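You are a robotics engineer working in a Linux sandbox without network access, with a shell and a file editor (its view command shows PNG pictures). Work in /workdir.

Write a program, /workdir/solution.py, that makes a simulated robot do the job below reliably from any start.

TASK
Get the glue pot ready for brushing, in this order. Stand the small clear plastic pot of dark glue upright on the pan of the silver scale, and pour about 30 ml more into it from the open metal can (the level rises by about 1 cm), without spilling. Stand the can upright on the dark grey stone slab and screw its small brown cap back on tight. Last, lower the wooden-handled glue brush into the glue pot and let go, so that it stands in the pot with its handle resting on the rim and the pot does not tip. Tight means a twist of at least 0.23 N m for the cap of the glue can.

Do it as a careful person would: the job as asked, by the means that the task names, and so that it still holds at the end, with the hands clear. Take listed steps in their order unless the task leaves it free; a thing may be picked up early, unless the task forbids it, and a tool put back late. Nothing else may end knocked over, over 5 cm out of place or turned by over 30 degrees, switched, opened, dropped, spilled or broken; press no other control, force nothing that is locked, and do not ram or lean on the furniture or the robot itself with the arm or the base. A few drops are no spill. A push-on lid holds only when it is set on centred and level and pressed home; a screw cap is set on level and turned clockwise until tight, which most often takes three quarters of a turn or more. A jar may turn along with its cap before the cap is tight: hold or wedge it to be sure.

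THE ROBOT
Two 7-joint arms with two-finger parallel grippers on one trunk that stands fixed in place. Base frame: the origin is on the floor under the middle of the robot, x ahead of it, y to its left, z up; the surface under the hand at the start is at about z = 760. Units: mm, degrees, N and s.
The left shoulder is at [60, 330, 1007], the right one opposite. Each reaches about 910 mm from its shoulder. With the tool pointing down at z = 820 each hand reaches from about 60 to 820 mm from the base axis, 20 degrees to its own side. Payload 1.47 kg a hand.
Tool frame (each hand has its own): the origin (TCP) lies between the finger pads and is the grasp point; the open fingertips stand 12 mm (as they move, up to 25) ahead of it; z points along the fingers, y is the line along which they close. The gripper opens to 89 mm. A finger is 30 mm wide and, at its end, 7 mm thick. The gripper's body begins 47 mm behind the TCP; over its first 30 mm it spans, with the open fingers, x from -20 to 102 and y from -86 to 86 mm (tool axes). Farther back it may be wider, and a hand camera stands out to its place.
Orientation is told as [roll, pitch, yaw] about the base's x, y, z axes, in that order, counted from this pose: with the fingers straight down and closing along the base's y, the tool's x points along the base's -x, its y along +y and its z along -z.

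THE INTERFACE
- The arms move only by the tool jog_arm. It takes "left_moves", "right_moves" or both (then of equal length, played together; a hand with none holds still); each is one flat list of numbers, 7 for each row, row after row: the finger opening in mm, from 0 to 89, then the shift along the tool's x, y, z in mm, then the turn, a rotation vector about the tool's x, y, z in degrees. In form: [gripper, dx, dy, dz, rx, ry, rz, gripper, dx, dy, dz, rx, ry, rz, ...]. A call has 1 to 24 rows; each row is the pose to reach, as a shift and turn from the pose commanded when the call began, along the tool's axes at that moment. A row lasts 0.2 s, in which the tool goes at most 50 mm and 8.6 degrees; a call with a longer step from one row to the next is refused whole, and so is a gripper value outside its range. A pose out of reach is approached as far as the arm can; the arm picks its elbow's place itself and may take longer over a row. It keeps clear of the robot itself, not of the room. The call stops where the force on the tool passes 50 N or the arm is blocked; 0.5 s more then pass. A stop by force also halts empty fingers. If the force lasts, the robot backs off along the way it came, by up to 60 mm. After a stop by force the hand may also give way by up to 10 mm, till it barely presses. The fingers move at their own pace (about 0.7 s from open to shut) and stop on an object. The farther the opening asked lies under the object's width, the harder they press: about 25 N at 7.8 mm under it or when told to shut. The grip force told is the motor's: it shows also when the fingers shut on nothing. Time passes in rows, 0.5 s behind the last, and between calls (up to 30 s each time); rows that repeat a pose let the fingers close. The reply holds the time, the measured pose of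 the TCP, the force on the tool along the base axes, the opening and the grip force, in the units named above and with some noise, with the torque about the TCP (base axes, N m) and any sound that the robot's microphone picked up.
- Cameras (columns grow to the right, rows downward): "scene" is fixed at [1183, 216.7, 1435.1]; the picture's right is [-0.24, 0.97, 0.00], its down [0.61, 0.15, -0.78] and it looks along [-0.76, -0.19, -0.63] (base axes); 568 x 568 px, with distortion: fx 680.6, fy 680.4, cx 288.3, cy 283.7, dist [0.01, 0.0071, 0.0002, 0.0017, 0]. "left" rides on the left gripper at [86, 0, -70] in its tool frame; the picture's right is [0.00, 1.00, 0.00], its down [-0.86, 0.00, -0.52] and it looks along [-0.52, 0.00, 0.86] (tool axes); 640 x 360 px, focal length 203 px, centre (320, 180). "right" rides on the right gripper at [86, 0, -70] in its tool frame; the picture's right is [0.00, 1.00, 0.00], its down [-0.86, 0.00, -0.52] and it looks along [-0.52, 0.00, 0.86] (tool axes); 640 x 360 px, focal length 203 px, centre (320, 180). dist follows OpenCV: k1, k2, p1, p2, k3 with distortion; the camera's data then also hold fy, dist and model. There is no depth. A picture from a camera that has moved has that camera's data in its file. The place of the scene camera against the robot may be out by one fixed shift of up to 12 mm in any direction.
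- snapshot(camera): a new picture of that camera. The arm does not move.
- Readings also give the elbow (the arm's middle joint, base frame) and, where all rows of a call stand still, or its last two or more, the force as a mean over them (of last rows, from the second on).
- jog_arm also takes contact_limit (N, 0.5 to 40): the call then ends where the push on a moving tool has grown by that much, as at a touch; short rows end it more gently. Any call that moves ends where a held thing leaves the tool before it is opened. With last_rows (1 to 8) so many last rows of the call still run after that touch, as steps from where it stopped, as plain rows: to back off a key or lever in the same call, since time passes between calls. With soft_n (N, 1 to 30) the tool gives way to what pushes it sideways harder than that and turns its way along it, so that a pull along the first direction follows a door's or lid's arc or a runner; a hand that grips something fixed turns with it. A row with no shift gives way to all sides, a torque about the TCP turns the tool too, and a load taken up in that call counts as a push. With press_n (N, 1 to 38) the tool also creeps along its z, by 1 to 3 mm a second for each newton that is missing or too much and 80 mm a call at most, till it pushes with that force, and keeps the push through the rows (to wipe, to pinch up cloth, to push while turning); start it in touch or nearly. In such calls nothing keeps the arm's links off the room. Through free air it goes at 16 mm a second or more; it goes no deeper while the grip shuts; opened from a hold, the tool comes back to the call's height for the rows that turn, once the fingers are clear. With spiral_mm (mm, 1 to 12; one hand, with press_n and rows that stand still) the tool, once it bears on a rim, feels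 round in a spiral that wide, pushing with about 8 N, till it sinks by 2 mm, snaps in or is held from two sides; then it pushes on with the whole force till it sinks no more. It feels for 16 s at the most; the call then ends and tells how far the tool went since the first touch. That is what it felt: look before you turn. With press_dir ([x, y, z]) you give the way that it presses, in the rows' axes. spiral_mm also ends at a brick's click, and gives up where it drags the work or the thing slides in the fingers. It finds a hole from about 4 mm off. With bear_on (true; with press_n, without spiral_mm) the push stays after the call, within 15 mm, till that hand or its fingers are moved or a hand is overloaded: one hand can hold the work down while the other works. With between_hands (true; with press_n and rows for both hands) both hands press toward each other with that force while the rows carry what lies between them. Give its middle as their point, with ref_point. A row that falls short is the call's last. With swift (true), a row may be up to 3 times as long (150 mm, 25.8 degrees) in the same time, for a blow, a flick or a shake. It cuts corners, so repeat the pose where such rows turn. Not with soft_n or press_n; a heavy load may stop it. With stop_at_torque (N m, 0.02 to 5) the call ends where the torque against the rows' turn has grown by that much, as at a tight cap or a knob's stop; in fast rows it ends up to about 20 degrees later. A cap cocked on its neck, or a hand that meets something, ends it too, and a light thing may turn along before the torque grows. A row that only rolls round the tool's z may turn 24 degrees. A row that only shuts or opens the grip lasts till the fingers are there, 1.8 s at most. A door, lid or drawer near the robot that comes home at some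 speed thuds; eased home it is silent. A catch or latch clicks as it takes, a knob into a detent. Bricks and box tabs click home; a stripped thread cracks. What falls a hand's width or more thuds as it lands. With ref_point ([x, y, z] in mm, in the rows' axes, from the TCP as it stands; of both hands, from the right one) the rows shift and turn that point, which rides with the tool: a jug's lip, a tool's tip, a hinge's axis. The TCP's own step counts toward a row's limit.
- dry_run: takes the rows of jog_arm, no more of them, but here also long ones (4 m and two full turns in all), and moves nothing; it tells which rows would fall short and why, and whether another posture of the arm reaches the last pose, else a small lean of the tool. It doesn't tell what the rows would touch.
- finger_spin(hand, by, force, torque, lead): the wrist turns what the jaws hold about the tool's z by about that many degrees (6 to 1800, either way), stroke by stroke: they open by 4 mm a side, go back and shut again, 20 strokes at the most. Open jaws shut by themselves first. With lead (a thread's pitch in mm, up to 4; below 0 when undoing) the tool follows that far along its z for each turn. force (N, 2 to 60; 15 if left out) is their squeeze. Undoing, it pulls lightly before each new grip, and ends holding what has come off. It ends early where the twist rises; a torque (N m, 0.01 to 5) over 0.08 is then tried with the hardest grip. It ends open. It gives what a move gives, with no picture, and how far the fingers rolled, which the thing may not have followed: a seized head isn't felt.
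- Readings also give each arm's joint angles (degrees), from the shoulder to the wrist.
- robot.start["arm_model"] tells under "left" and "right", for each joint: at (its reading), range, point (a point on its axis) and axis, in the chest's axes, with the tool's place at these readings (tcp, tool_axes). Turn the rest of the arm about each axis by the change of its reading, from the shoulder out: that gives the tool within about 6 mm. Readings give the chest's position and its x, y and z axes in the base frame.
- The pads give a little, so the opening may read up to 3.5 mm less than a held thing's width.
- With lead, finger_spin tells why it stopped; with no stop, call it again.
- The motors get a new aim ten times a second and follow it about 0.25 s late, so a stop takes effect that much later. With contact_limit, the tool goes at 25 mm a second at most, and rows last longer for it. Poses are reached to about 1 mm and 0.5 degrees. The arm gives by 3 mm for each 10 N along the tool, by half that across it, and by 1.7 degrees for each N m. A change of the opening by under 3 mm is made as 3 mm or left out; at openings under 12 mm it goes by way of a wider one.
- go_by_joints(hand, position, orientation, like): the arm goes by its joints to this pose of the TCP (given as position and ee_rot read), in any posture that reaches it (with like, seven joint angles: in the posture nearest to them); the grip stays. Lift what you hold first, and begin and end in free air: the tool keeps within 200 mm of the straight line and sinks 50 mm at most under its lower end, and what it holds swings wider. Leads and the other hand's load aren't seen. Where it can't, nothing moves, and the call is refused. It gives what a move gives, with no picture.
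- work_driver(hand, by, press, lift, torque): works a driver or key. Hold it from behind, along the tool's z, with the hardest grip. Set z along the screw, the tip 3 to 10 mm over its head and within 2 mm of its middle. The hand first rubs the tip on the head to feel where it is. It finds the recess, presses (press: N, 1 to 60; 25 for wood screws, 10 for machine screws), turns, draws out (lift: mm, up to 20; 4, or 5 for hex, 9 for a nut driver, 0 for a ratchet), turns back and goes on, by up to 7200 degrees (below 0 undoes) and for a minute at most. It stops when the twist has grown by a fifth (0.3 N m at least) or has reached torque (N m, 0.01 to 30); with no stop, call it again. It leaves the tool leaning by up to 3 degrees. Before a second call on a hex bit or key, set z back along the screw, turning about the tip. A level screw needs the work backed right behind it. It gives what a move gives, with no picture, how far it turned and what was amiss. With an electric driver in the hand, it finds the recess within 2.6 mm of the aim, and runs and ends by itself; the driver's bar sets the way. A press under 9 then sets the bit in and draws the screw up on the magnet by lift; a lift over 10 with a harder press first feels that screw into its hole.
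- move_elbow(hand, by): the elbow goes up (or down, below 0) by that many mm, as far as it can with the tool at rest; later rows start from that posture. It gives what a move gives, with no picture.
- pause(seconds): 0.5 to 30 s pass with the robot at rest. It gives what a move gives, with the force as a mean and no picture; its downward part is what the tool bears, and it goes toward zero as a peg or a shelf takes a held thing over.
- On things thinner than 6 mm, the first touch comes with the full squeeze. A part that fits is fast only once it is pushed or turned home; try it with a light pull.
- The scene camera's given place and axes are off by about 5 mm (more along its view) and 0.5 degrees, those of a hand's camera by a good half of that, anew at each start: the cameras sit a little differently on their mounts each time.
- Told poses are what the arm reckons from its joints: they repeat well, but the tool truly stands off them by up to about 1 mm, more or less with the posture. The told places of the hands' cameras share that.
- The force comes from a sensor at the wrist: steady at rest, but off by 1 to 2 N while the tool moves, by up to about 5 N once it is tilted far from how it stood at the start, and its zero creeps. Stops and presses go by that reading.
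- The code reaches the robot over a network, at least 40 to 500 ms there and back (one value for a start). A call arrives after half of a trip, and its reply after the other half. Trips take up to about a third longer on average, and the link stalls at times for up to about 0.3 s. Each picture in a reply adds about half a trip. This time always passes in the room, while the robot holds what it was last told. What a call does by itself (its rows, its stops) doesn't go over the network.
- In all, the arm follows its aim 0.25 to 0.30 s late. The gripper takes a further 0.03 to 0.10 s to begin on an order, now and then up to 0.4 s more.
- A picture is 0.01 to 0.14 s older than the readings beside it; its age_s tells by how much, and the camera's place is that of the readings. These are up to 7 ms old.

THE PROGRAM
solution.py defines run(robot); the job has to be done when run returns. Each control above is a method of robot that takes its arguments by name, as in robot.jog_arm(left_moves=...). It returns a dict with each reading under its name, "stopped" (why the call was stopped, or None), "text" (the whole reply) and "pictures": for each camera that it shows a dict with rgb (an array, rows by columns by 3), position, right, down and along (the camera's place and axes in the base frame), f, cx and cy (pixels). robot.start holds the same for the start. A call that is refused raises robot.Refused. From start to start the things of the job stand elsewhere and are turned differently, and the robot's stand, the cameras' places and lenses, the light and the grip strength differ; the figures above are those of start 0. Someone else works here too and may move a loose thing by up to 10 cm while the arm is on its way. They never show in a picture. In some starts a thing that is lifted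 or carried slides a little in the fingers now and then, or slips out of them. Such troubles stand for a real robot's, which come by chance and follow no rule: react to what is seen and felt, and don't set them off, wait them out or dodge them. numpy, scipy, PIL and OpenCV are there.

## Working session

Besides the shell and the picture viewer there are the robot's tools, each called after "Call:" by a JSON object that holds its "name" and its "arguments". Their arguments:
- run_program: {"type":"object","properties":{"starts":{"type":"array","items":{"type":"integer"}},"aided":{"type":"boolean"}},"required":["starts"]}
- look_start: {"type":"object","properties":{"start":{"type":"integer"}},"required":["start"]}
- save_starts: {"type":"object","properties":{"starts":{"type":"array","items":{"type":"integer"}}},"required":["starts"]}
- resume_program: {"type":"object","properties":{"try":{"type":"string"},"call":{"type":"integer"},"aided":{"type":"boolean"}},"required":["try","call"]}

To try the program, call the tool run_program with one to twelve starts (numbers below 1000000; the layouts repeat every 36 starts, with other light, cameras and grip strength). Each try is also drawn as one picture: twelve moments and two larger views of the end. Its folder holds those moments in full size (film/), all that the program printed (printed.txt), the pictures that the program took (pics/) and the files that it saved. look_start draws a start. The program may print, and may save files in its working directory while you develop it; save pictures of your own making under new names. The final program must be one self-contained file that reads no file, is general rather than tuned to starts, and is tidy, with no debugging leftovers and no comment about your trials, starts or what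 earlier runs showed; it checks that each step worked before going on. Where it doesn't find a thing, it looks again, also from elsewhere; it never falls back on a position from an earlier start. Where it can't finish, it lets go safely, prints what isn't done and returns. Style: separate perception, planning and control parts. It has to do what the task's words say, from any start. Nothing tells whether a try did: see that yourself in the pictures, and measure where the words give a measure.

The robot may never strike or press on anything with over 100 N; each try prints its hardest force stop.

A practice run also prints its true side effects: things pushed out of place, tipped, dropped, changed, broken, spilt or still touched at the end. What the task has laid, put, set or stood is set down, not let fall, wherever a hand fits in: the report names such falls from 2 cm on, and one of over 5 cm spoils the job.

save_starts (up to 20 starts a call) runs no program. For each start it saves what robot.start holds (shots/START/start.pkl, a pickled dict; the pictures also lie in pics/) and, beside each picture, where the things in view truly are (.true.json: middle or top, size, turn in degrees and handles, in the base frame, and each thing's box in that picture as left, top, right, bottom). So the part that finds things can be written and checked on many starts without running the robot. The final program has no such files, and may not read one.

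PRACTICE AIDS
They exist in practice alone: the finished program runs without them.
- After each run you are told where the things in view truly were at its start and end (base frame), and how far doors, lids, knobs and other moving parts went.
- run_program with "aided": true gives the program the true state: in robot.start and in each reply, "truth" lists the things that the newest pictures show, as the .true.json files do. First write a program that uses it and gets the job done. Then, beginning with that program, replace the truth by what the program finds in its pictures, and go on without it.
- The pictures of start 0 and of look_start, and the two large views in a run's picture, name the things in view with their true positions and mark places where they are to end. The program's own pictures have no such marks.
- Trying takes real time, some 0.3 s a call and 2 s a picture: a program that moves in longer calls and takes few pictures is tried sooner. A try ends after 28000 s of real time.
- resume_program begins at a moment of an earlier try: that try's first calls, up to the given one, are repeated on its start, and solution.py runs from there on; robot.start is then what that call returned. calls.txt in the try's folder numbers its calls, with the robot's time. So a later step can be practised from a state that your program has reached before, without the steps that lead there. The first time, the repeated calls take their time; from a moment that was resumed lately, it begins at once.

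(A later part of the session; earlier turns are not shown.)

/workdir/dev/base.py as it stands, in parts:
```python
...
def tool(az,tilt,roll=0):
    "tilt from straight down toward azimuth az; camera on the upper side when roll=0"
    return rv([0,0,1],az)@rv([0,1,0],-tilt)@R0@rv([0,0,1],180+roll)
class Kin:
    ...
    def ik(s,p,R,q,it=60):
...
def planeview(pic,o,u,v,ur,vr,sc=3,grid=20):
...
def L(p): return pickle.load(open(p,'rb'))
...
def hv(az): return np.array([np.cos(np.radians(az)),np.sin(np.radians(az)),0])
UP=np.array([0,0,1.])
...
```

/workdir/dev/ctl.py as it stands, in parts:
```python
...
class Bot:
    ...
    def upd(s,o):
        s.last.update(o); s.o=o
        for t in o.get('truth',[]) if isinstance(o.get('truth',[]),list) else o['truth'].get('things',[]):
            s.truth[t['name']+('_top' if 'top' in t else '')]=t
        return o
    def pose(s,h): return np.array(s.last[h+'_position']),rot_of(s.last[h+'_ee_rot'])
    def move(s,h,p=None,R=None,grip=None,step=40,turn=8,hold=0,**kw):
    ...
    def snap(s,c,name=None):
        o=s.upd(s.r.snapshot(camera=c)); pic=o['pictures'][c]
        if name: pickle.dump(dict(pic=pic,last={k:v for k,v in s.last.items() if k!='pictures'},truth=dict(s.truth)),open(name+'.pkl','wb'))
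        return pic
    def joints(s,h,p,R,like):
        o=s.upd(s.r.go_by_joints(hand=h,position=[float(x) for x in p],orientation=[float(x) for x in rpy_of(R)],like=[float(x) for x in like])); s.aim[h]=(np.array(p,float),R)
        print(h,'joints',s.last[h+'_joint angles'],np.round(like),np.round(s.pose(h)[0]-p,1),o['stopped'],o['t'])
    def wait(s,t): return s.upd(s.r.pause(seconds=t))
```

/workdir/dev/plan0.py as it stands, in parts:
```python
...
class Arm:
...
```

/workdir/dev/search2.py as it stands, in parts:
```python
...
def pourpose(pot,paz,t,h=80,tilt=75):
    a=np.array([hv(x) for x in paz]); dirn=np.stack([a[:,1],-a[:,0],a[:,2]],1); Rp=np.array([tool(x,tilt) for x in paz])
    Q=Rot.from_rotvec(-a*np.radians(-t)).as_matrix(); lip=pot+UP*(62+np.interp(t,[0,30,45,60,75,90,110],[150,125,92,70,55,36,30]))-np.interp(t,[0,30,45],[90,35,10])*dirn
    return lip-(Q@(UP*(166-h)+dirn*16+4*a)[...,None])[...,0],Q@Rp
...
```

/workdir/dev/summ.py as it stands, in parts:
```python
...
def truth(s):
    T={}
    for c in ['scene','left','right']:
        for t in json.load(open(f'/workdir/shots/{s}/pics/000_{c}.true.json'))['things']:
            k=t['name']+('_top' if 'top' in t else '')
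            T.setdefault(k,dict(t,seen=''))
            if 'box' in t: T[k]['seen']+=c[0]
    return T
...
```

View /workdir/view/g.png

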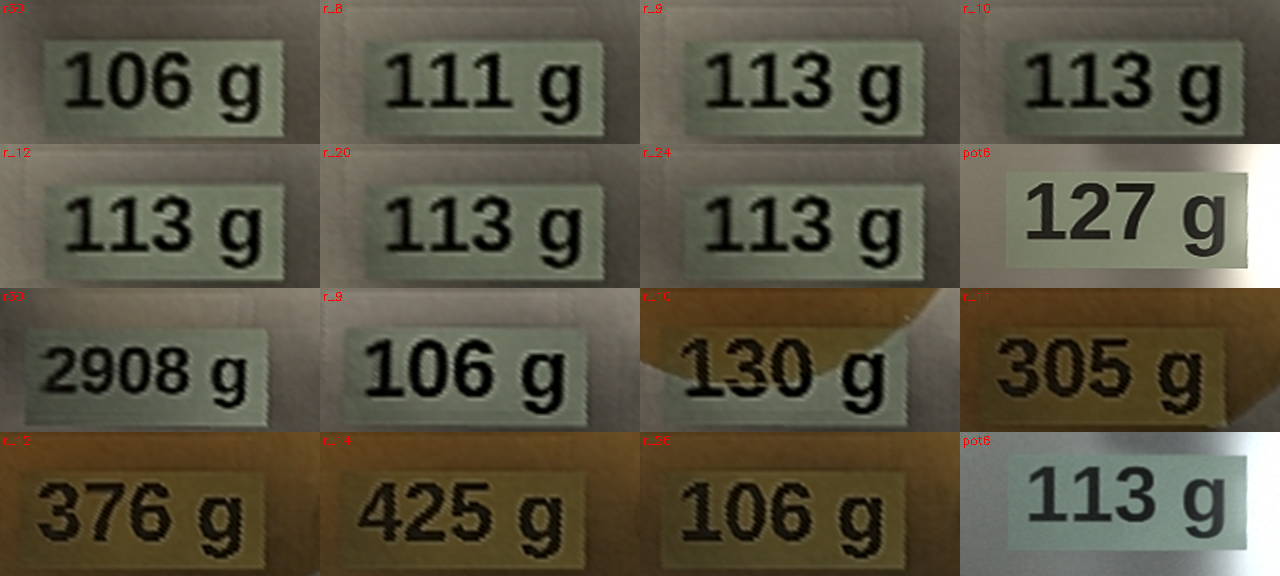

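```bash
cd /workdir && cat > solution.py <<'E'
import sys,os,warnings
warnings.simplefilter('ignore')
sys.path.insert(0,'/workdir/dev')
from ctl import *
from search2 import search,pourpose,Arm
from summ import truth
def run(robot):
    t0=time.time()
    b=Bot(robot); T=b.truth; T0=truth(0); b.grip['left']=0; b.grip['right']=0
    pan=np.array(T0['glue scale pan_top']['top']); slab=np.array(T0['granite slab_top']['top']); cap=np.array(T0['cap of the glue can']['centre'])
    tp=np.array([598,250,778.]); D=tool(0,0,180)
    pp=lambda t:[x[0] for x in pourpose(tp,[21.78],t)]
    k=0
    def look(t):
        nonlocal k
        pic=b.snap('right',f'r_{k}'); print('LOOK',k,t,b.last['t']); k+=1
    b.move('left',*pp(90),step=10,turn=2); look(90)
    for t in [91,92,92.5,93,93.5,94,94.5]:
        b.move('left',*pp(t),step=10,turn=2); look(t); b.wait(.5); look(t); b.wait(1); look(t)
    b.snap('left','pourA')
    b.move('left',*pp(80),step=15,turn=6); look(80); b.wait(2); look(80)
    b.move('right',[380,-330,1080],D)
    for t in (60,45,30,15,0): b.move('left',*pp(t),step=15,turn=4)
    b.snap('left','up')
    spot=slab+[-40,10,1]; saz=-5; R=tool(saz,75); a=hv(saz)
    b.move('left',spot+UP*190-4*a,R,step=20,turn=4); b.snap('left','slab0')
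    b.move('left',spot+UP*100-4*a,R,step=15); b.snap('left','slab1')
    b.move('left',spot+UP*70-4*a,R,step=2,contact_limit=4); b.snap('left','slab2'); print(T['refill can of glue'])
    b.move('left',grip=89,hold=2); p=b.aim['left'][0]
    b.move('left',p-70*a+15*UP,step=10); b.snap('left','slab3'); print(T['refill can of glue'])
    b.move('left',p-120*a+200*UP); b.snap('left','slab4')
    arm=Arm(L('/workdir/shots/0/start.pkl')['arm_model']['left'],np.array([0,0,1007.]))
    az=np.degrees(np.arctan2(cap[1]-330,cap[0]-60)); R=tool(az,45); p=cap-60*hv(az)+UP*250
    q,e=arm.ik(p[None],R[None],np.array([[-20,10,-10,100,0,90,20.]]),30); print(q,e)
    b.joints('left',p,R,q[0]); b.snap('left','cap0')
    b.move('left',cap-40*hv(az)+UP*90,R,grip=55); b.snap('left','cap1'); b.snap('scene','sc')
    print('real',time.time()-t0)
E
```

```text
(no output)
```

Call:
{"name": "resume_program", "arguments": {"try": "runs/007_start0", "call": 109, "aided": true}}

```text
start 0: the program ran to its end; ended at 206 s after 72 calls; force stops 0; side effects: glue pot tipped; spilled 3 ml or g; something was spilt; picture: runs/008_start0/film.png
truly, at the start (base frame, mm): glue pot middle [437.0, 177.0, 791.0], turned -174.0 degrees; glue scale pan top [618.0, 270.0, 778.0], turned -90.0 degrees; refill can of glue middle [471.0, -72.0, 843.0], turned -92.0 degrees; granite slab top [711.0, 21.0, 789.0], turned 45.0 degrees; glue brush middle [545.0, -180.0, 765.0], turned 90.0 degrees; glue pot top [437.0, 177.0, 764.0], turned -174.0 degrees; cap of the glue can middle [430.0, -180.0, 767.0], turned 90.0 degrees; glue scale tare button middle [514.0, 215.0, 779.0], slid to -0.0 (shut 0.0, open 2.0); lid of the glue pot middle [390.0, 330.0, 766.0], turned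 90.0 degrees; blunt bone folder middle [630.0, -321.0, 763.0], turned 102.0 degrees; crepe rubber block middle [390.0, -430.0, 769.0], turned 90.0 degrees; granite slab middle [711.0, 21.0, 775.0], turned 45.0 degrees; glue scale middle [600.0, 270.0, 769.0], turned -90.0 degrees; nozzle cap of the new glue bottle middle [370.0, -550.0, 898.0], turned 90.0 degrees
truly, at the end (base frame, mm): glue pot middle [616.0, 166.0, 803.0], turned -175.0 degrees; glue scale pan top [618.0, 270.0, 778.0], turned -90.0 degrees; refill can of glue middle [673.0, 30.0, 873.0], turned -82.0 degrees; granite slab top [711.0, 21.0, 789.0], turned 45.0 degrees; glue brush middle [545.0, -180.0, 765.0], turned 90.0 degrees; glue pot top [616.0, 183.0, 782.0], turned -175.0 degrees; cap of the glue can middle [430.0, -180.0, 767.0], turned 90.0 degrees; nozzle cap of the new glue bottle middle [370.0, -550.0, 898.0], turned 90.0 degrees; crepe rubber block middle [390.0, -430.0, 769.0], turned 90.0 degrees; blunt bone folder middle [630.0, -321.0, 763.0], turned 102.0 degrees; new glue bottle middle [370.0, -550.0, 819.0], turned 90.0 degrees; granite slab middle [711.0, 21.0, 775.0], turned 45.0 degrees; glue scale tare button middle [514.0, 215.0, 779.0], slid to -0.0 (shut 0.0, open 2.0); sponge middle [500.0, -600.0, 776.0]
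truly, parts that move: glue scale tare button slides from 0 (shut) to 2 (open) mm: -0 at the start, -0 to -0 on the way, -0 at the end
-0.06, -0.08, 0.0] gap 83.6 23.7 None t 173.4
left at [564. 325. 882.] err [-0. -0. -1.] 0.1 q [-51.4, 33.1, 70.8, 148.4, -133.4, 89.6, 99.2] F [-0.2, 0.1, -4.4] T [-0.09, -0.05, -0.04] gap 83.6 23.4 None t 175.1
left at [560. 334. 898.] err [ 0. -0. -0.] 0.3 q [-66.4, 31.5, 81.7, 151.3, -136.0, 81.8, 110.1] F [0.0, -0.4, -4.3] T [-0.06, -0.04, 0.04] gap 83.6 23.2 None t 176.7
left at [557. 342. 899.] err [-0.  0.  0.] 0.3 q [-76.2, 34.9, 86.4, 153.7, -142.2, 77.7, 122.0] F [0.2, -0.1, -4.0] T [-0.04, 0.03, 0.02] gap 83.6 23.0 None t 178.4
left at [555. 347. 904.] err [-0. -0.  0.] 0.2 q [-85.0, 40.4, 90.1, 155.5, -148.5, 73.8, 131.7] F [0.2, -0.2, -3.9] T [-0.01, 0.05, 0.04] gap 83.6 23.5 None t 180.0
left at [666.  31. 980.] err [-1. -0.  0.] 0.2 q [-32.9, 50.3, 77.8, 117.9, -142.5, 63.5, 112.4] F [0.9, -0.9, -3.8] T [0.02, 0.09, 0.1] gap 83.6 23.5 None t 185.7
left at [666.  31. 890.] err [-0. -1.  0.] 0.2 q [-26.6, 57.6, 67.9, 118.0, -153.1, 68.0, 119.3] F [1.2, -0.6, -3.8] T [0.01, 0.11, 0.07] gap 83.6 23.0 None t 188.1
left at [667.  31. 879.] err [-0. -0. 19.] 0.2 q [-25.8, 58.5, 66.6, 117.7, -154.2, 68.3, 120.1] F [1.0, -1.2, -2.5] T [0.02, 0.13, 0.13] gap 83.6 23.8 stopped in row 8 (left hand): the force on the tool changed by as much as was asked; the commanded pose now lies on the row's line, as far along as the tool got t 190.9
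{'name': 'refill can of glue', 'centre': [672.0, 31.0, 873.0], 'size': [86.0, 86.0, 166.0], 'yaw': -82.0, 'tilt': 1, 'foot_top_z': [790.0, 957.0]}
left at [666.  31. 879.] err [-0. -0. -1.] 0.4 q [-25.6, 58.4, 66.4, 117.7, -154.2, 68.6, 119.9] F [1.0, -1.0, 0.3] T [0.02, 0.11, 0.12] gap 88.8 0.0 None t 193.8
left at [597.  37. 893.] err [ 0. -0. -1.] 0.5 q [-30.9, 51.4, 72.5, 131.8, -149.7, 75.0, 124.0] F [1.0, -1.0, 0.3] T [0.02, 0.09, 0.12] gap 88.8 0.0 None t 196.2
{'name': 'refill can of glue', 'centre': [673.0, 30.0, 873.0], 'size': [86.0, 86.0, 166.0], 'yaw': -82.0, 'tilt': 0, 'foot_top_z': [790.0, 956.0]}
left at [ 546.   41. 1078.] err [-1. -0. -1.] 0.4 q [-55.5, 44.6, 110.1, 135.7, -124.7, 71.3, 106.1] F [1.1, -1.3, 0.4] T [0.04, 0.11, 0.16] gap 88.8 0.1 None t 198.4
[[ 21.  -5.  35. 135.  13.   5. -10.]] [0.]
left joints [20.6, -4.7, 34.7, 134.5, 12.5, 4.7, -10.0] [ 21.  -5.  35. 135.  13.   5. -10.] [ 0.  0. -0.] None 203.0
left at [ 407. -148.  858.] err [ 0. -0.  1.] 0.2 q [78.3, 24.9, -33.8, 132.0, -38.1, -24.1, 40.5] F [1.3, -1.4, 0.3] T [0.19, 0.16, -0.03] gap 54.8 0.1 None t 205.3
real 413.4021143913269
```

```bash
cd /workdir && cut -c1-200 runs/008_start0/printed.txt | head -45 && cd dev && cat > t1.py <<'E'
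from base import *
ims=[]
for n in range(24):
    d=L(f'/workdir/runs/008_start0/r_{n}.pkl'); pan=np.array([618,270,778.])
    im=planeview(d['pic'],pan+[-104,0,.5],[0,-1,0],[-1,0,0],(-40,40),(-18,18),sc=2,grid=0); cv2.putText(im,str(n),(2,12),0,.4,(0,0,255),1); ims.append(im)
cv2.imwrite('../view/h.png',np.vstack([np.hstack(ims[i:i+6]) for i in range(0,24,6)]))
E
python3 t1.py
```

```text
left at [559. 337. 891.] err [-0. -0. -1.] 0.1 q [-34.9, 32.0, 56.7, 147.4, -132.0, 102.2, 63.0] F [-0.2, -0.1, -4.8] T [-0.02, -0.05, -0.03] gap 83.6 23.6 None t 124.0
LOOK 0 90 124.0
left at [559. 338. 892.] err [ 0.  0. -1.] 0.2 q [-34.7, 31.7, 56.5, 147.4, -132.0, 102.3, 62.3] F [-0.1, 0.0, -4.9] T [0.0, -0.06, -0.03] gap 83.6 22.9 None t 125.4
LOOK 1 91 125.4
LOOK 2 91 127.1
LOOK 3 91 129.3
left at [559. 337. 894.] err [ 0. -0. -0.] 0.3 q [-34.2, 31.5, 56.3, 147.4, -132.0, 102.6, 61.3] F [0.0, 0.1, -4.4] T [-0.01, -0.01, -0.03] gap 83.6 22.9 None t 130.7
LOOK 4 92 130.7
LOOK 5 92 132.3
LOOK 6 92 134.5
left at [559. 336. 894.] err [-0. -1. -1.] 0.4 q [-33.9, 31.6, 56.1, 147.4, -132.0, 102.7, 60.9] F [-0.2, -0.2, -4.6] T [0.0, -0.05, -0.01] gap 83.6 23.5 None t 135.9
LOOK 7 92.5 135.9
LOOK 8 92.5 137.7
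LOOK 9 92.5 139.9
left at [559. 336. 896.] err [-0. -0. -0.] 0.4 q [-33.9, 31.3, 56.1, 147.4, -131.9, 102.6, 60.5] F [-0.2, -0.3, -4.7] T [-0.01, -0.05, -0.01] gap 83.6 23.5 None t 141.3
LOOK 10 93 141.3
LOOK 11 93 143.0
LOOK 12 93 145.2
left at [559. 336. 896.] err [-0. -0. -0.] 0.4 q [-33.8, 31.3, 56.0, 147.4, -131.9, 102.7, 60.2] F [-0.2, -0.2, -4.5] T [-0.02, -0.03, -0.02] gap 83.6 23.4 None t 146.7
LOOK 13 93.5 146.7
LOOK 14 93.5 148.4
LOOK 15 93.5 150.6
left at [559. 336. 896.] err [-0. -0. -1.] 0.4 q [-33.7, 31.3, 55.9, 147.4, -131.9, 102.8, 59.8] F [-0.2, -0.2, -4.7] T [-0.01, -0.04, 0.0] gap 83.6 23.1 None t 152.0
LOOK 16 94 152.0
LOOK 17 94 153.7
LOOK 18 94 155.9
left at [559. 336. 897.] err [-0. -0. -0.] 0.1 q [-33.7, 30.9, 55.9, 147.5, -131.8, 102.4, 59.2] F [0.0, -0.2, -4.6] T [-0.01, -0.04, 0.02] gap 83.6 23.3 None t 157.4
LOOK 19 94.5 157.4
LOOK 20 94.5 159.0
LOOK 21 94.5 161.2
left at [558. 339. 889.] err [ 0.  0. -1.] 0.3 q [-38.9, 31.5, 59.9, 147.9, -132.0, 99.3, 71.2] F [-0.3, -0.4, -4.4] T [-0.04, -0.05, -0.01] gap 83.6 23.0 None t 163.6
LOOK 22 80 163.6
LOOK 23 80 166.7
right at [ 380. -330. 1081.] err [ 0. -0.  1.] 0.1 q [59.6, -44.5, -38.9, 124.8, -26.1, 92.5, -151.4] F [0.3, 0.0, 0.1] T [-0.01, 0.04, 0.0] gap 0.0 20.1 None t 171.4
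left at [560. 335. 880.] err [ 0.  0. -1.] 0.3 q [-46.1, 32.7, 65.8, 148.3, -132.8, 94.1, 87.2] F [-0.2, -0.5, -4.8] T [-0.06, -0.08, 0.0] gap 83.6 23.7 None t 173.4
left at [564. 325. 882.] err [-0. -0. -1.] 0.1 q [-51.4, 33.1, 70.8, 148.4, -133.4, 89.6, 99.2] F [-0.2, 0.1, -4.4] T [-0.09, -0.05, -0.04] gap 83.6 23.4 None t 175.1
left at [560. 334. 898.] err [ 0. -0. -0.] 0.3 q [-66.4, 31.5, 81.7, 151.3, -136.0, 81.8, 110.1] F [0.0, -0.4, -4.3] T [-0.06, -0.04, 0.04] gap 83.6 23.2 None t 176.7
left at [557. 342. 899.] err [-0.  0.  0.] 0.3 q [-76.2, 34.9, 86.4, 153.7, -142.2, 77.7, 122.0] F [0.2, -0.1, -4.0] T [-0.04, 0.03, 0.02] gap 83.6 23.0 None t 178.4
left at [555. 347. 904.] err [-0. -0.  0.] 0.2 q [-85.0, 40.4, 90.1, 155.5, -148.5, 73.8, 131.7] F [0.2, -0.2, -3.9] T [-0.01, 0.05, 0.04] gap 83.6 23.5 None t 180.0
left at [666.  31. 980.] err [-1. -0.  0.] 0.2 q [-32.9, 50.3, 77.8, 117.9, -142.5, 63.5, 112.4] F [0.9, -0.9, -3.8] T [0.02, 0.09, 0.1] gap 83.6 23.5 None t 185.7
left at [666.  31. 890.] err [-0. -1.  0.] 0.2 q [-26.6, 57.6, 67.9, 118.0, -153.1, 68.0, 119.3] F [1.2, -0.6, -3.8] T [0.01, 0.11, 0.07] gap 83.6 23.0 None t 188.1
left at [667.  31. 879.] err [-0. -0. 19.] 0.2 q [-25.8, 58.5, 66.6, 117.7, -154.2, 68.3, 120.1] F [1.0, -1.2, -2.5] T [0.02, 0.13, 0.13] gap 83.6 23.8 stopped in row 8 (left hand): the force on the t
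{'name': 'refill can of glue', 'centre': [672.0, 31.0, 873.0], 'size': [86.0, 86.0, 166.0], 'yaw': -82.0, 'tilt': 1, 'foot_top_z': [790.0, 957.0]}
left at [666.  31. 879.] err [-0. -0. -1.] 0.4 q [-25.6, 58.4, 66.4, 117.7, -154.2, 68.6, 119.9] F [1.0, -1.0, 0.3] T [0.02, 0.11, 0.12] gap 88.8 0.0 None t 193.8
left at [597.  37. 893.] err [ 0. -0. -1.] 0.5 q [-30.9, 51.4, 72.5, 131.8, -149.7, 75.0, 124.0] F [1.0, -1.0, 0.3] T [0.02, 0.09, 0.12] gap 88.8 0.0 None t 196.2
```

View /workdir/runs/008_start0/film.png

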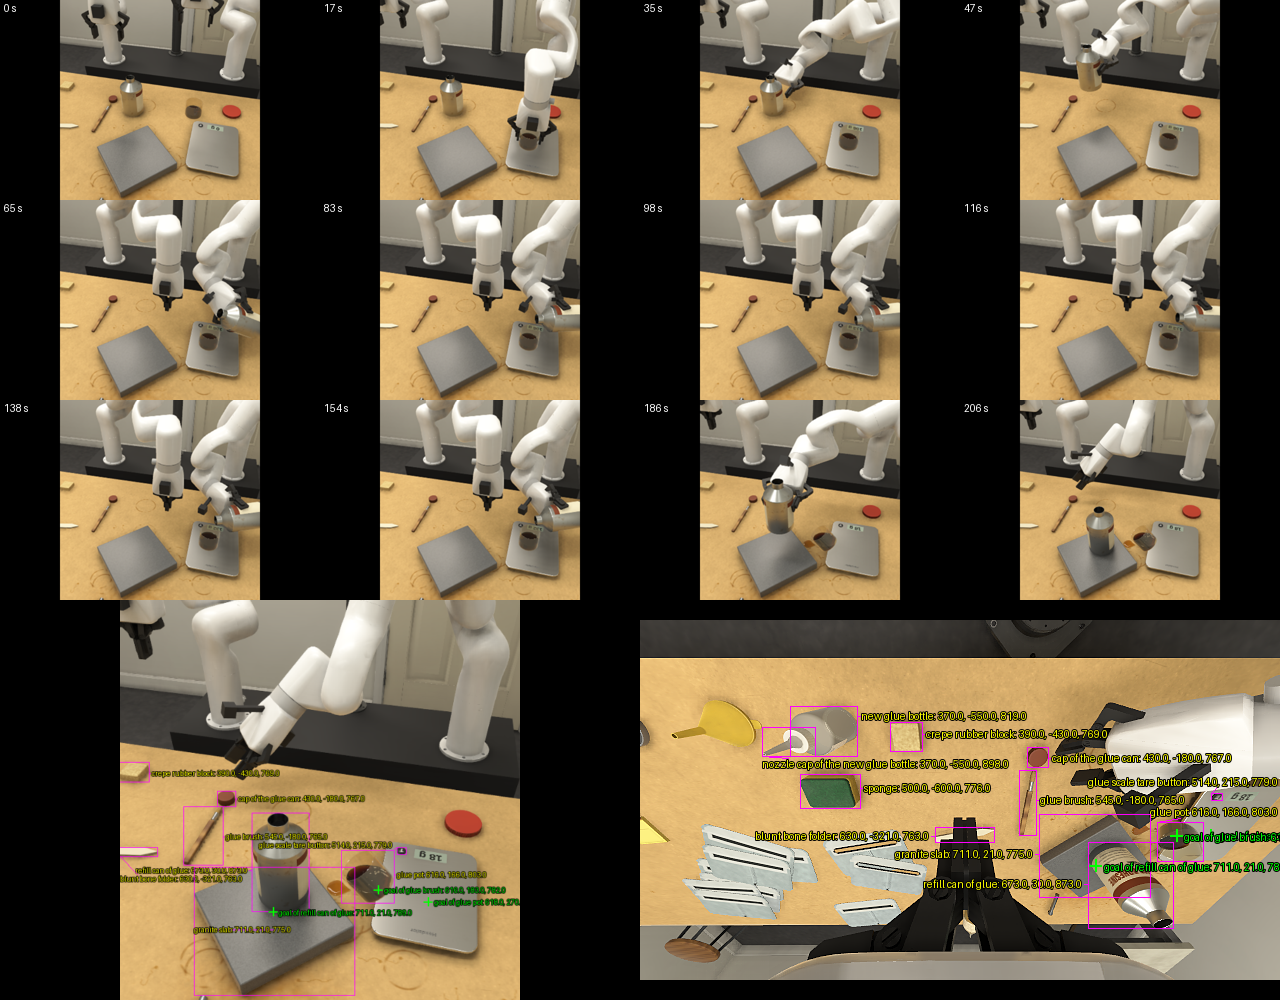

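View /workdir/view/h.png

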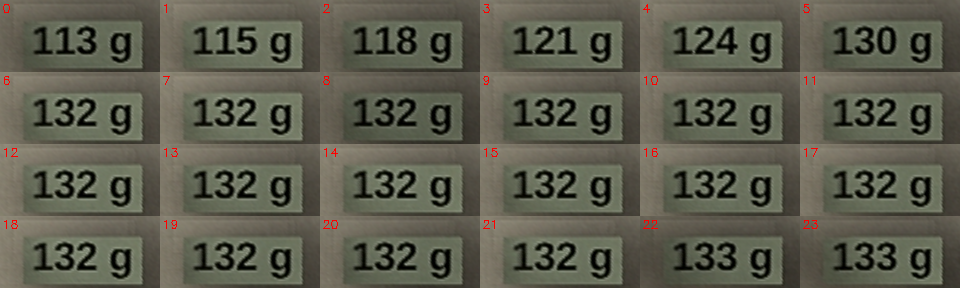

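```bash
cd /workdir/dev && cat > t1.py <<'E'
from base import *
ims=[]
for r,n in [('007_start0','pourA'),('007_start0','pourB'),('008_start0','pourA'),('008_start0','r_2'),('008_start0','r_5'),('008_start0','r_21')]:
    im=L(f'/workdir/runs/{r}/{n}.pkl')['pic']['rgb'][:,:,::-1].copy(); cv2.putText(im,n,(2,12),0,.5,(0,255,0),1); ims.append(im)
cv2.imwrite('../view/h.png',np.vstack([np.hstack(ims[i:i+2]) for i in range(0,6,2)]))
E
python3 t1.py
```

```text
(no output)
```

View /workdir/view/h.png

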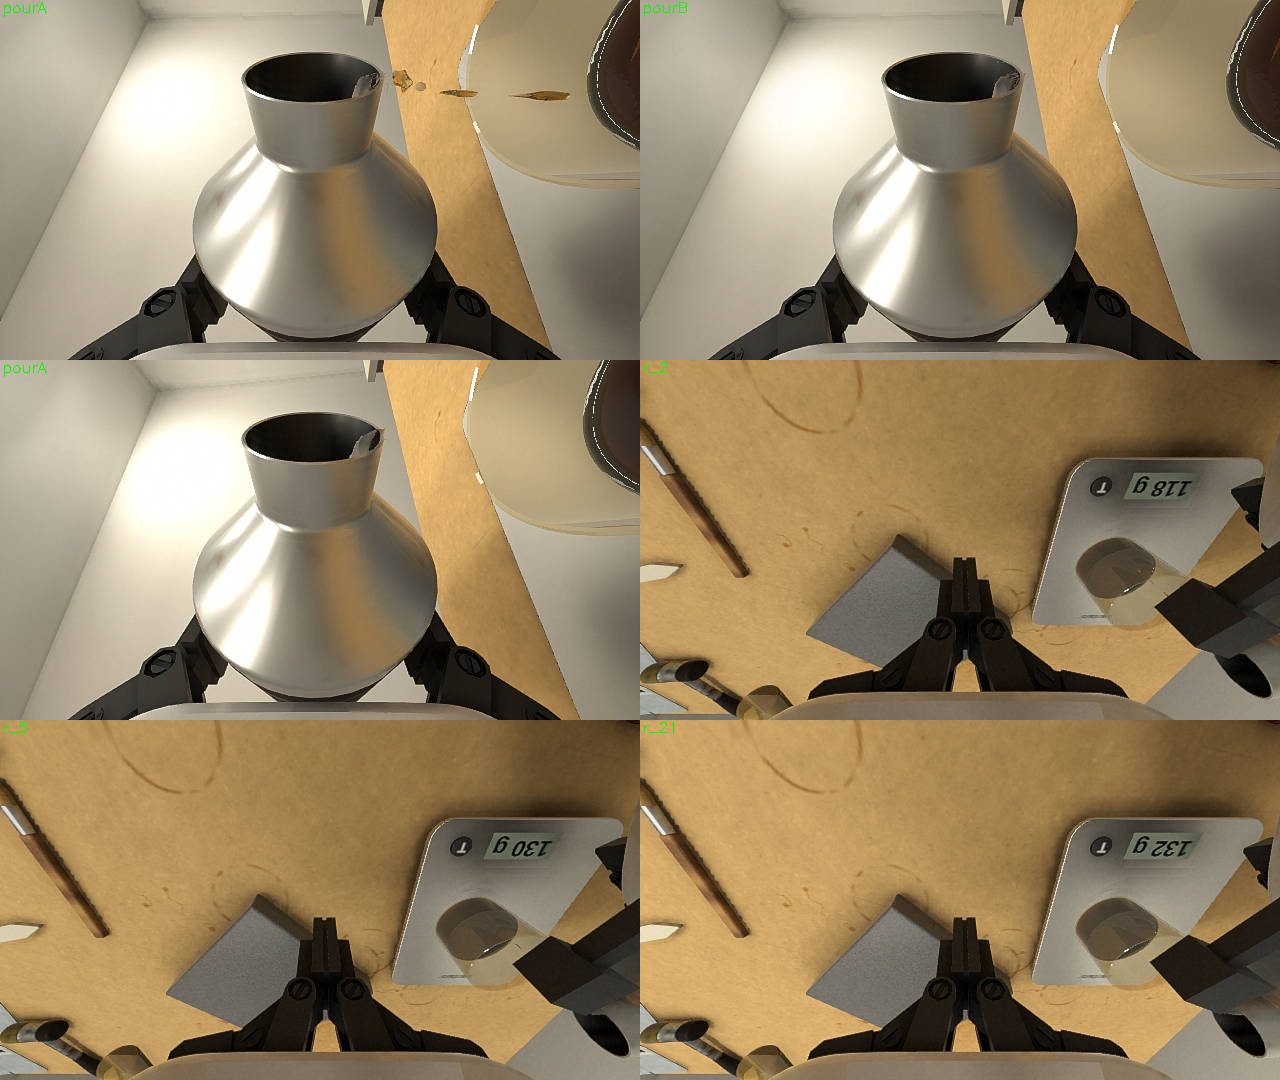

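```bash
cd /workdir/dev && cat > glyphs.py <<'E'
from base import *
from scipy import ndimage as ni
S=[('007_start0','r30','106'),('007_start0','r_8','111'),('007_start0','r_9','113'),('007_start0','pot6','127'),('007_start1','r_9','106'),('007_start1','pot6','113'),
('008_start0','r_1','115'),('008_start0','r_2','118'),('008_start0','r_3','121'),('008_start0','r_4','124'),('008_start0','r_5','130'),('008_start0','r_6','132'),('008_start0','r_22','133'),('007_start1','r_11','305'),('007_start1','r_12','376'),('007_start1','r_14','425'),('007_start1','r30','2908')]
def inkof(run,n,k=1):
    d=L(f'/workdir/runs/{run}/{n}.pkl'); pan=np.array([618,270,778.]) if run.endswith('start0') else np.array([668,220,778.])
    im=planeview(d['pic'],pan+[-104,0,.5],[0,-k,0],[-k,0,0],(-45,45),(-22,22),sc=4,grid=0)[...,1].astype(np.float32)
    bg=cv2.morphologyEx(cv2.GaussianBlur(im,(0,0),2),cv2.MORPH_CLOSE,np.ones((29,29))); return np.clip(1-im/bg,0,1)
if __name__=='__main__':
    out=[]
    for run,n,t in S:
        ink=inkof(run,n,.8 if len(t)==4 else 1); m=ink>0.45
        lab,k=ni.label(m); B=[s for i,s in enumerate(ni.find_objects(lab)) if 40<s[0].stop-s[0].start<75 and (lab[s]==i+1).sum()>300]
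        B.sort(key=lambda s:s[1].start); print(t,[(s[1].start/4,s[1].stop/4,s[0].start/4,s[0].stop/4) for s in B])
        out.append((255-255*ink).astype(np.uint8))
    out.append(out[0]); cv2.imwrite('../view/h.png',np.vstack([np.hstack(out[i:i+3]) for i in range(0,18,3)]))
E
python3 glyphs.py
```

```text
106 [(21.5, 31.0, 17.0, 31.0), (32.0, 41.5, 17.0, 31.25), (43.0, 52.75, 17.0, 31.25), (59.75, 70.0, 20.25, 34.75)]
111 [(21.5, 31.0, 17.25, 31.0), (32.75, 42.0, 17.25, 31.0), (43.5, 53.0, 17.25, 31.0), (60.0, 70.0, 20.25, 35.25)]
113 [(21.75, 31.0, 17.25, 31.0), (32.75, 42.0, 17.25, 31.0), (43.25, 52.75, 17.0, 31.0), (60.0, 70.0, 20.5, 35.25)]
127 [(22.0, 31.5, 13.75, 27.75), (32.5, 42.5, 13.75, 27.75), (44.0, 53.5, 14.0, 27.75), (61.0, 71.0, 17.0, 32.25)]
106 [(16.5, 26.0, 16.75, 31.25), (27.25, 37.0, 16.75, 31.25), (38.5, 48.25, 16.75, 31.25), (55.5, 66.0, 20.5, 35.5), (86.75, 90.0, 19.5, 32.75)]
113 [(22.5, 31.5, 12.75, 26.25), (33.5, 42.75, 12.75, 26.25), (44.0, 53.75, 12.75, 26.5), (61.0, 70.75, 16.0, 30.5)]
115 [(22.0, 31.25, 17.5, 31.0), (33.0, 42.25, 17.25, 31.0), (43.5, 53.25, 17.25, 31.0), (60.25, 70.25, 20.5, 35.25)]
118 [(22.0, 31.25, 17.5, 31.0), (33.0, 42.5, 17.25, 31.0), (43.5, 53.25, 17.0, 31.0), (60.25, 70.25, 20.5, 35.25)]
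121 [(22.0, 31.25, 17.5, 31.0), (32.5, 42.0, 17.0, 31.0), (43.75, 53.5, 17.25, 31.0), (60.25, 70.25, 20.5, 35.25)]
124 [(22.0, 31.25, 17.5, 31.0), (32.5, 42.0, 17.0, 31.0), (43.0, 53.75, 17.25, 31.0), (60.0, 70.25, 20.5, 35.25)]
130 [(22.0, 31.25, 17.5, 31.0), (32.5, 42.0, 17.0, 31.0), (43.5, 53.0, 17.0, 31.0), (60.25, 70.25, 20.5, 35.25)]
132 [(22.0, 31.25, 17.5, 31.0), (32.5, 42.0, 17.0, 31.0), (43.5, 53.0, 17.0, 31.0), (60.25, 70.25, 20.5, 35.25)]
133 [(22.0, 31.25, 17.5, 31.0), (32.5, 42.0, 17.0, 31.0), (43.5, 53.25, 17.0, 31.0), (60.25, 70.5, 20.5, 35.25)]
305 [(14.5, 24.75, 16.75, 31.25), (26.0, 36.0, 16.75, 31.25), (37.25, 47.75, 16.75, 31.25), (54.75, 65.25, 20.25, 35.5), (86.75, 90.0, 19.5, 32.75)]
376 [(14.75, 25.0, 16.75, 31.25), (26.25, 36.25, 16.75, 31.25), (37.5, 47.75, 16.75, 31.25), (54.75, 65.5, 20.5, 35.5), (87.0, 90.0, 19.5, 32.5)]
425 [(14.5, 25.75, 16.75, 31.25), (26.25, 36.25, 16.75, 31.25), (38.0, 48.0, 16.75, 31.25), (54.75, 65.5, 20.5, 35.5), (87.0, 90.0, 19.5, 32.5)]
2908 [(8.25, 18.75, 18.0, 32.25), (20.5, 30.5, 18.0, 32.75), (32.0, 42.25, 18.0, 32.75), (43.5, 54.0, 18.0, 32.75), (61.0, 72.0, 21.25, 37.25)]
```

```bash
cd /workdir/dev && cat > glyphs2.py <<'E'
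from glyphs import *
acc={}
for run,n,t in S:
    k=.815 if len(t)==4 else 1
    ink=inkof(run,n,k); m=ink>0.45
    lab,_=ni.label(m); B=[s for i,s in enumerate(ni.find_objects(lab)) if 40<s[0].stop-s[0].start<75 and (lab[s]==i+1).sum()>300 and s[1].start<320]
    B.sort(key=lambda s:s[1].start); g=B[-1]; gx=(g[1].start+g[1].stop)/2; cy=np.mean([(s[0].start+s[0].stop)/2 for s in B[:-1]])
    ink=ink/np.percentile(ink[m],80)
    for i,ch in enumerate(t+'g'):
        cx=gx if ch=='g' else gx-4*(17+11*(len(t)-1-i))
        if len(t)==4:
            if ch!='9': continue
            cx=(B[1][1].start+B[1][1].stop)/2
        p=cv2.getRectSubPix(ink.astype(np.float32),(44,72),(cx-.5,cy-.5+8)); acc.setdefault(ch,[]).append(cv2.resize(p,(11,18),interpolation=cv2.INTER_AREA))
A=np.hstack([np.mean(acc[c],0) for c in '0123456789g'])
for r in A: print(''.join('.+#'[int(v>.3)+int(v>.66)] for v in r))
E
python3 glyphs2.py
```

```text
..+####+.......+++......++###+.....++###+........+##+...########+....+####...##########...+++##++....+#####+.............
.+######+....+####.....+#######+..+#######......+###+...###++#+#+...#######..+#########..+#######+..+#######+............
.###..+##...+#####.....###..+##+.+##+..+##+....++###+...##+........+##+.+##+.......+##+..+##...###..##+..+###............
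+##+...##+..++.+##....+##+...###.++++...##+....++###+...##+........##+...++........+##...##+...+##.+##+...+##...+++++.+++
+##....##+.....+##...........##+........##+...+#+++#+...##+.++....+##.............+##+...##+...+##.+##+...+##..+#####+##+
+##....##+.....+##..........+##+.......+#+...+#++++#+..+#######+..+##+++++........##+.....##+.+##+.+##+...+##+.###..+###+
+##....###.....+##.........+##+.....+####....+#+..+#+..+########+.+########......+##......+#####+..+###+.+###++##+...+##+
+##....###.....+##........+###......++###+..+++...+#+..+##+...###.+###..+##+.....##+......##++###+..+########++##+...+##+
+##....##+.....+##.......+##+..........+##+.+++..+##+.........+##.+##+...+##....+##+.....##+...+##...+###++##++##....+##+
+##....##+.....+##......+##+............+##.##########+.......+##++##....+##....###......##+...+##+.......+##.+##....+##+
+##+...##+.....+##.....+##+......+#+....+##.+#########+.++....+##.+##+...+##...+###......##+...+##+.+++...+##.+##+...+##+
.###..+##......+##+...+###+.++++.+##+..+##+.......##+..+##+..+##+..###..+##+...+##+......###...+##..###++###+..###+.+###+
.+######+...+########++#########..+#######+.......##+...########...+#######....+##.......+###++##+..+######+...+########+
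..+####+....+########++#########...+####+.........##+....+####+.....+####++....###........+#####+....++##++.....+##+..##+
.....................................................................................................................+##+
...............................................................................................................##+...+##.
...............................................................................................................+###+###+.
................................................................................................................+####++..
```

```bash
cd /workdir/dev && python3 glyphs2.py > font.txt && cat > ocr.py <<'E'
from base import *
FONT=open('/workdir/dev/font.txt').read()
A=np.array([['.+#'.index(c)/2 for c in r] for r in FONT.split()],np.float32)
GL=[cv2.GaussianBlur(cv2.resize(np.pad(g,((1,1),(0,0))),None,fx=2,fy=2),(0,0),.7) for g in np.hsplit(A,11)]
def read(pic,c):
    im=planeview(pic,c,[0,-1,0],[-1,0,0],(-50,50),(-28,28),sc=2,grid=0)[...,1].astype(np.float32)
    bg=cv2.morphologyEx(cv2.GaussianBlur(im,(0,0),1),cv2.MORPH_CLOSE,np.ones((15,15))); ink=np.clip(1-im/(bg+1),0,1)
    s=np.array([cv2.dilate(cv2.matchTemplate(ink,g,cv2.TM_CCOEFF_NORMED),np.ones((3,3))) for g in GL]); d=s[:10].max(0)
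    tot=s[10][:,78:]+d[:,44:-34]+d[:,22:-56]+d[:,:-78]
    y,x=np.unravel_index(tot.argmax(),tot.shape); c=s[:10,y][:,[x,x+22,x+44]]; o=np.sort(c,0)
    return int(''.join(map(str,c.argmax(0)))),round(float(o[-1].min()),2),round(float((o[-1]-o[-2]).min()),2)
if __name__=='__main__':
    from glyphs import S
    for run,n,t in S:
        d=L(f'/workdir/runs/{run}/{n}.pkl'); pan=np.array([618,270,778.]) if run.endswith('start0') else np.array([668,220,778.])
        print(t,read(d['pic'],pan+[-104,0,.5]))
E
python3 ocr.py; cat >> ctl.py <<'E'
    def path(s,h,poses,step=40,turn=8,**kw):
        "poses: (p,R) or (p,R,grip); a repeated pose is one held row"
        seq=[]; p0,Ra=s.aim[h]; g=s.grip[h]
        for w in poses:
            p,R=w[:2]; g=w[2] if len(w)>2 else g; rot=Rot.from_matrix(Ra.T@R).as_rotvec()
            n=max(1,int(np.ceil(max(np.linalg.norm(p-p0)/step,np.degrees(np.linalg.norm(rot))/turn)-1e-6)))
            seq+=[(p0+(p-p0)*i/n,Ra@Rot.from_rotvec(rot*i/n).as_matrix(),g) for i in range(1,n+1)]; p0,Ra=p,R
        for k in range(0,len(seq),24):
            p0,Ra=s.aim[h]; rows=[]
            for p,R,g in seq[k:k+24]: rows+=[g,*(Ra.T@(p-p0)),*Rot.from_matrix(Ra.T@R).as_rotvec(degrees=True)]
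            o=s.upd(s.r.jog_arm(**{h+'_moves':[float(x) for x in rows]},**kw)); s.aim[h]=(p,R); s.grip[h]=g
            if o['stopped']: s.aim[h]=s.pose(h); break
        return o
    def show(s,h,tag=''):
        L=s.last; print(tag,h,L[h+'_position'],L[h+'_ee_rot'],'q',np.round(L[h+'_joint angles']),'F',L[h+'_contact_force'],'T',L[h+'_ft_torque'],'gap',L[h+'_finger_gap'],L[h+'_gripper_force'],(L.get('stopped') or '')[:90],'t',L['t'])
E
cd .. && cat > solution.py <<'E'
import sys,os,warnings
warnings.simplefilter('ignore')
sys.path.insert(0,'/workdir/dev')
from ctl import *
from search2 import search,pourpose,Arm
from summ import truth
from ocr import read
def run(robot):
    t0=time.time()
    b=Bot(robot); T=b.truth; T0=truth(0); b.grip['left']=0; b.grip['right']=0
    pan=np.array(T0['glue scale pan_top']['top']); slab=np.array(T0['granite slab_top']['top']); cap=np.array(T0['cap of the glue can']['centre'])
    tp=np.array([598,250,778.]); D=tool(0,0,180)
    pp=lambda t:[x[0] for x in pourpose(tp,[21.78],t)]
    k=0
    def look(t):
        nonlocal k
        r=read(b.snap('right',f'r_{k}'),pan+[-104,0,.5]); print('LOOK',k,t,b.last['t'],r,round(time.time()-t0)); k+=1; return r[0]
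    b.move('left',*pp(84),step=10,turn=3); w=look(84)
    for t,n in [(90,4),(91,4),(92,4),(92,4),(93,4),(93,2),(94,2),(94,6),(95,4),(96,4),(97,4),(98,4)]:
        b.path('left',[pp(t)]*(n+1)+[pp(t-8)]*2,turn=2.7); w=look((t,n))
        if t==92: b.wait(.5); look('settled')
        if w>160: break
    b.wait(1); look('end'); b.snap('left','pourA'); b.snap('scene','scA')
    b.move('right',[380,-330,1080],D)
    b.path('left',[pp(t) for t in (75,60,45,30,15,0)],step=15,turn=4)
    p,R=pp(0); b.move('left',p+100*UP); b.snap('left','up')
    spot=slab+[-40,10,1]; saz=-5; R=tool(saz,75); a=hv(saz)
    b.move('left',spot+UP*200-4*a,R,step=20,turn=4); b.snap('left','slab0')
    b.move('left',spot+UP*100-4*a,R,step=15); b.snap('left','slab1')
    b.move('left',spot+UP*70-4*a,R,step=2,contact_limit=4); b.snap('left','slab2'); print(T['refill can of glue'])
    b.move('left',grip=89,hold=2); p=b.aim['left'][0]
    b.move('left',p-70*a+15*UP,step=10); b.snap('left','slab3'); print(T['refill can of glue'])
    b.move('left',p-120*a+200*UP); b.snap('left','slab4')
    print('real',time.time()-t0)
E
```

```text
106 (106, 0.96, 0.1)
111 (111, 0.96, 0.42)
113 (113, 0.96, 0.12)
127 (127, 0.92, 0.25)
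106 (106, 0.94, 0.09)
113 (113, 0.94, 0.14)
115 (115, 0.94, 0.1)
118 (118, 0.95, 0.13)
121 (121, 0.96, 0.28)
124 (124, 0.95, 0.21)
130 (130, 0.95, 0.13)
132 (132, 0.95, 0.14)
133 (133, 0.94, 0.12)
305 (305, 0.9, 0.12)
376 (376, 0.9, 0.1)
425 (425, 0.89, 0.18)
2908 (490, 0.42, 0.03)
```

Call:
{"name": "resume_program", "arguments": {"try": "runs/007_start0", "call": 109, "aided": true}}

```text
start 0: the program ran to its end; ended at 189 s after 43 calls; force stops 0; side effects: none; picture: runs/009_start0/film.png
truly, at the start (base frame, mm): glue pot middle [437.0, 177.0, 791.0], turned -174.0 degrees; glue scale pan top [618.0, 270.0, 778.0], turned -90.0 degrees; refill can of glue middle [471.0, -72.0, 843.0], turned -92.0 degrees; granite slab top [711.0, 21.0, 789.0], turned 45.0 degrees; glue brush middle [545.0, -180.0, 765.0], turned 90.0 degrees; glue pot top [437.0, 177.0, 764.0], turned -174.0 degrees; cap of the glue can middle [430.0, -180.0, 767.0], turned 90.0 degrees; glue scale tare button middle [514.0, 215.0, 779.0], slid to -0.0 (shut 0.0, open 2.0); lid of the glue pot middle [390.0, 330.0, 766.0], turned 90.0 degrees; blunt bone folder middle [630.0, -321.0, 763.0], turned 102.0 degrees; crepe rubber block middle [390.0, -430.0, 769.0], turned 90.0 degrees; granite slab middle [711.0, 21.0, 775.0], turned 45.0 degrees; glue scale middle [600.0, 270.0, 769.0], turned -90.0 degrees; nozzle cap of the new glue bottle middle [370.0, -550.0, 898.0], turned 90.0 degrees
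truly, at the end (base frame, mm): glue pot middle [598.0, 250.0, 809.0], turned -174.0 degrees; glue scale pan top [618.0, 270.0, 778.0], turned -90.0 degrees; refill can of glue middle [674.0, 31.0, 873.0], turned -82.0 degrees; granite slab top [711.0, 21.0, 789.0], turned 45.0 degrees; glue brush middle [545.0, -180.0, 765.0], turned 90.0 degrees; glue pot top [598.0, 250.0, 782.0], turned -174.0 degrees; nozzle cap of the new glue bottle middle [370.0, -550.0, 898.0], turned 90.0 degrees; crepe rubber block middle [390.0, -430.0, 769.0], turned 90.0 degrees; cap of the glue can middle [430.0, -180.0, 767.0], turned 90.0 degrees; granite slab middle [711.0, 21.0, 775.0], turned 45.0 degrees; new glue bottle middle [370.0, -550.0, 819.0], turned 90.0 degrees; glue scale tare button middle [514.0, 215.0, 779.0], slid to -0.0 (shut 0.0, open 2.0); glue scale middle [600.0, 270.0, 769.0], turned -90.0 degrees; blunt bone folder middle [630.0, -321.0, 763.0], turned 102.0 degrees; sponge middle [500.0, -600.0, 776.0]
truly, parts that move: glue scale tare button slides from 0 (shut) to 2 (open) mm: -0 at the start, -0 to -0 on the way, -0 at the end
. 338. 890.] err [ 0. -0. -0.] 0.1 q [-37.6, 31.6, 59.1, 147.7, -131.7, 100.2, 67.7] F [0.0, 0.1, -4.8] T [-0.03, -0.07, -0.02] gap 83.6 23.0 None t 123.2
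LOOK 0 84 123.2 (113, 0.95, 0.12) 6
LOOK 1 (90, 4) 126.6 (114, 0.96, 0.39) 65
LOOK 2 (91, 4) 130.3 (116, 0.95, 0.11) 148
LOOK 3 (92, 4) 133.9 (121, 0.96, 0.25) 232
LOOK 4 settled 135.6 (121, 0.96, 0.25) 267
LOOK 5 (92, 4) 139.1 (126, 0.95, 0.11) 326
LOOK 6 settled 140.7 (126, 0.95, 0.11) 355
LOOK 7 (93, 4) 144.4 (134, 0.95, 0.13) 408
LOOK 8 (93, 2) 147.4 (138, 0.95, 0.12) 462
LOOK 9 (94, 2) 150.7 (143, 0.95, 0.12) 513
LOOK 10 (94, 6) 154.5 (153, 0.94, 0.11) 567
LOOK 11 (95, 4) 158.2 (163, 0.95, 0.11) 623
LOOK 12 end 160.3 (163, 0.95, 0.1) 646
right at [ 380. -329. 1080.] err [-0.  1.  0.] 0.1 q [60.1, -44.9, -39.1, 125.0, -26.3, 92.4, -151.0] F [-0.4, -0.2, 0.2] T [0.01, -0.06, 0.0] gap 0.0 20.5 None t 165.0
left at [ 555.  347. 1004.] err [ 0. -0. -0.] 0.3 q [-102.4, 46.9, 113.6, 154.1, -135.1, 67.4, 115.5] F [0.2, -0.4, -3.7] T [0.0, 0.03, 0.06] gap 83.6 22.8 None t 171.9
left at [667.  30. 989.] err [-0. -1. -1.] 0.4 q [-31.6, 45.3, 75.6, 116.9, -139.8, 60.5, 114.2] F [1.1, -0.8, -3.5] T [0.01, 0.09, 0.08] gap 83.6 23.0 None t 176.6
left at [666.  30. 889.] err [-1. -1. -1.] 0.4 q [-24.6, 54.4, 65.2, 117.7, -151.8, 66.7, 121.7] F [0.8, -1.1, -3.4] T [0.03, 0.1, 0.14] gap 83.6 22.9 None t 179.2
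left at [667.  31. 883.] err [ 0. -0. 23.] 0.4 q [-24.0, 54.9, 64.4, 117.4, -152.4, 66.9, 122.1] F [1.5, -0.8, -2.0] T [0.0, 0.09, 0.09] gap 83.6 23.2 stopped in row 6 (left hand): the force on the tool changed by as much as was asked; the commanded pose now lies on the row's line, as far along as the tool got t 181.7
{'name': 'refill can of glue', 'centre': [672.0, 31.0, 874.0], 'size': [86.0, 86.0, 166.0], 'yaw': -82.0, 'tilt': 1, 'foot_top_z': [790.0, 958.0]}
left at [667.  30. 883.] err [-0. -0. -0.] 0.4 q [-24.1, 55.0, 64.5, 117.5, -152.8, 66.9, 122.5] F [1.0, -0.8, 0.2] T [0.01, 0.08, 0.09] gap 88.8 0.0 None t 183.7
left at [597.  37. 898.] err [-0. -0.  0.] 0.5 q [-29.6, 47.2, 71.0, 131.5, -147.9, 72.8, 126.9] F [1.1, -0.9, 0.2] T [0.02, 0.09, 0.09] gap 88.8 0.2 None t 186.3
{'name': 'refill can of glue', 'centre': [674.0, 31.0, 873.0], 'size': [86.0, 86.0, 166.0], 'yaw': -82.0, 'tilt': 0, 'foot_top_z': [790.0, 956.0]}
left at [ 548.   42. 1083.] err [-0.  0. -0.] 0.5 q [-58.7, 39.6, 111.2, 134.9, -122.8, 66.7, 108.4] F [0.9, -0.9, 0.0] T [0.01, 0.05, 0.1] gap 88.8 0.2 None t 188.5
real 760.7646472454071
```

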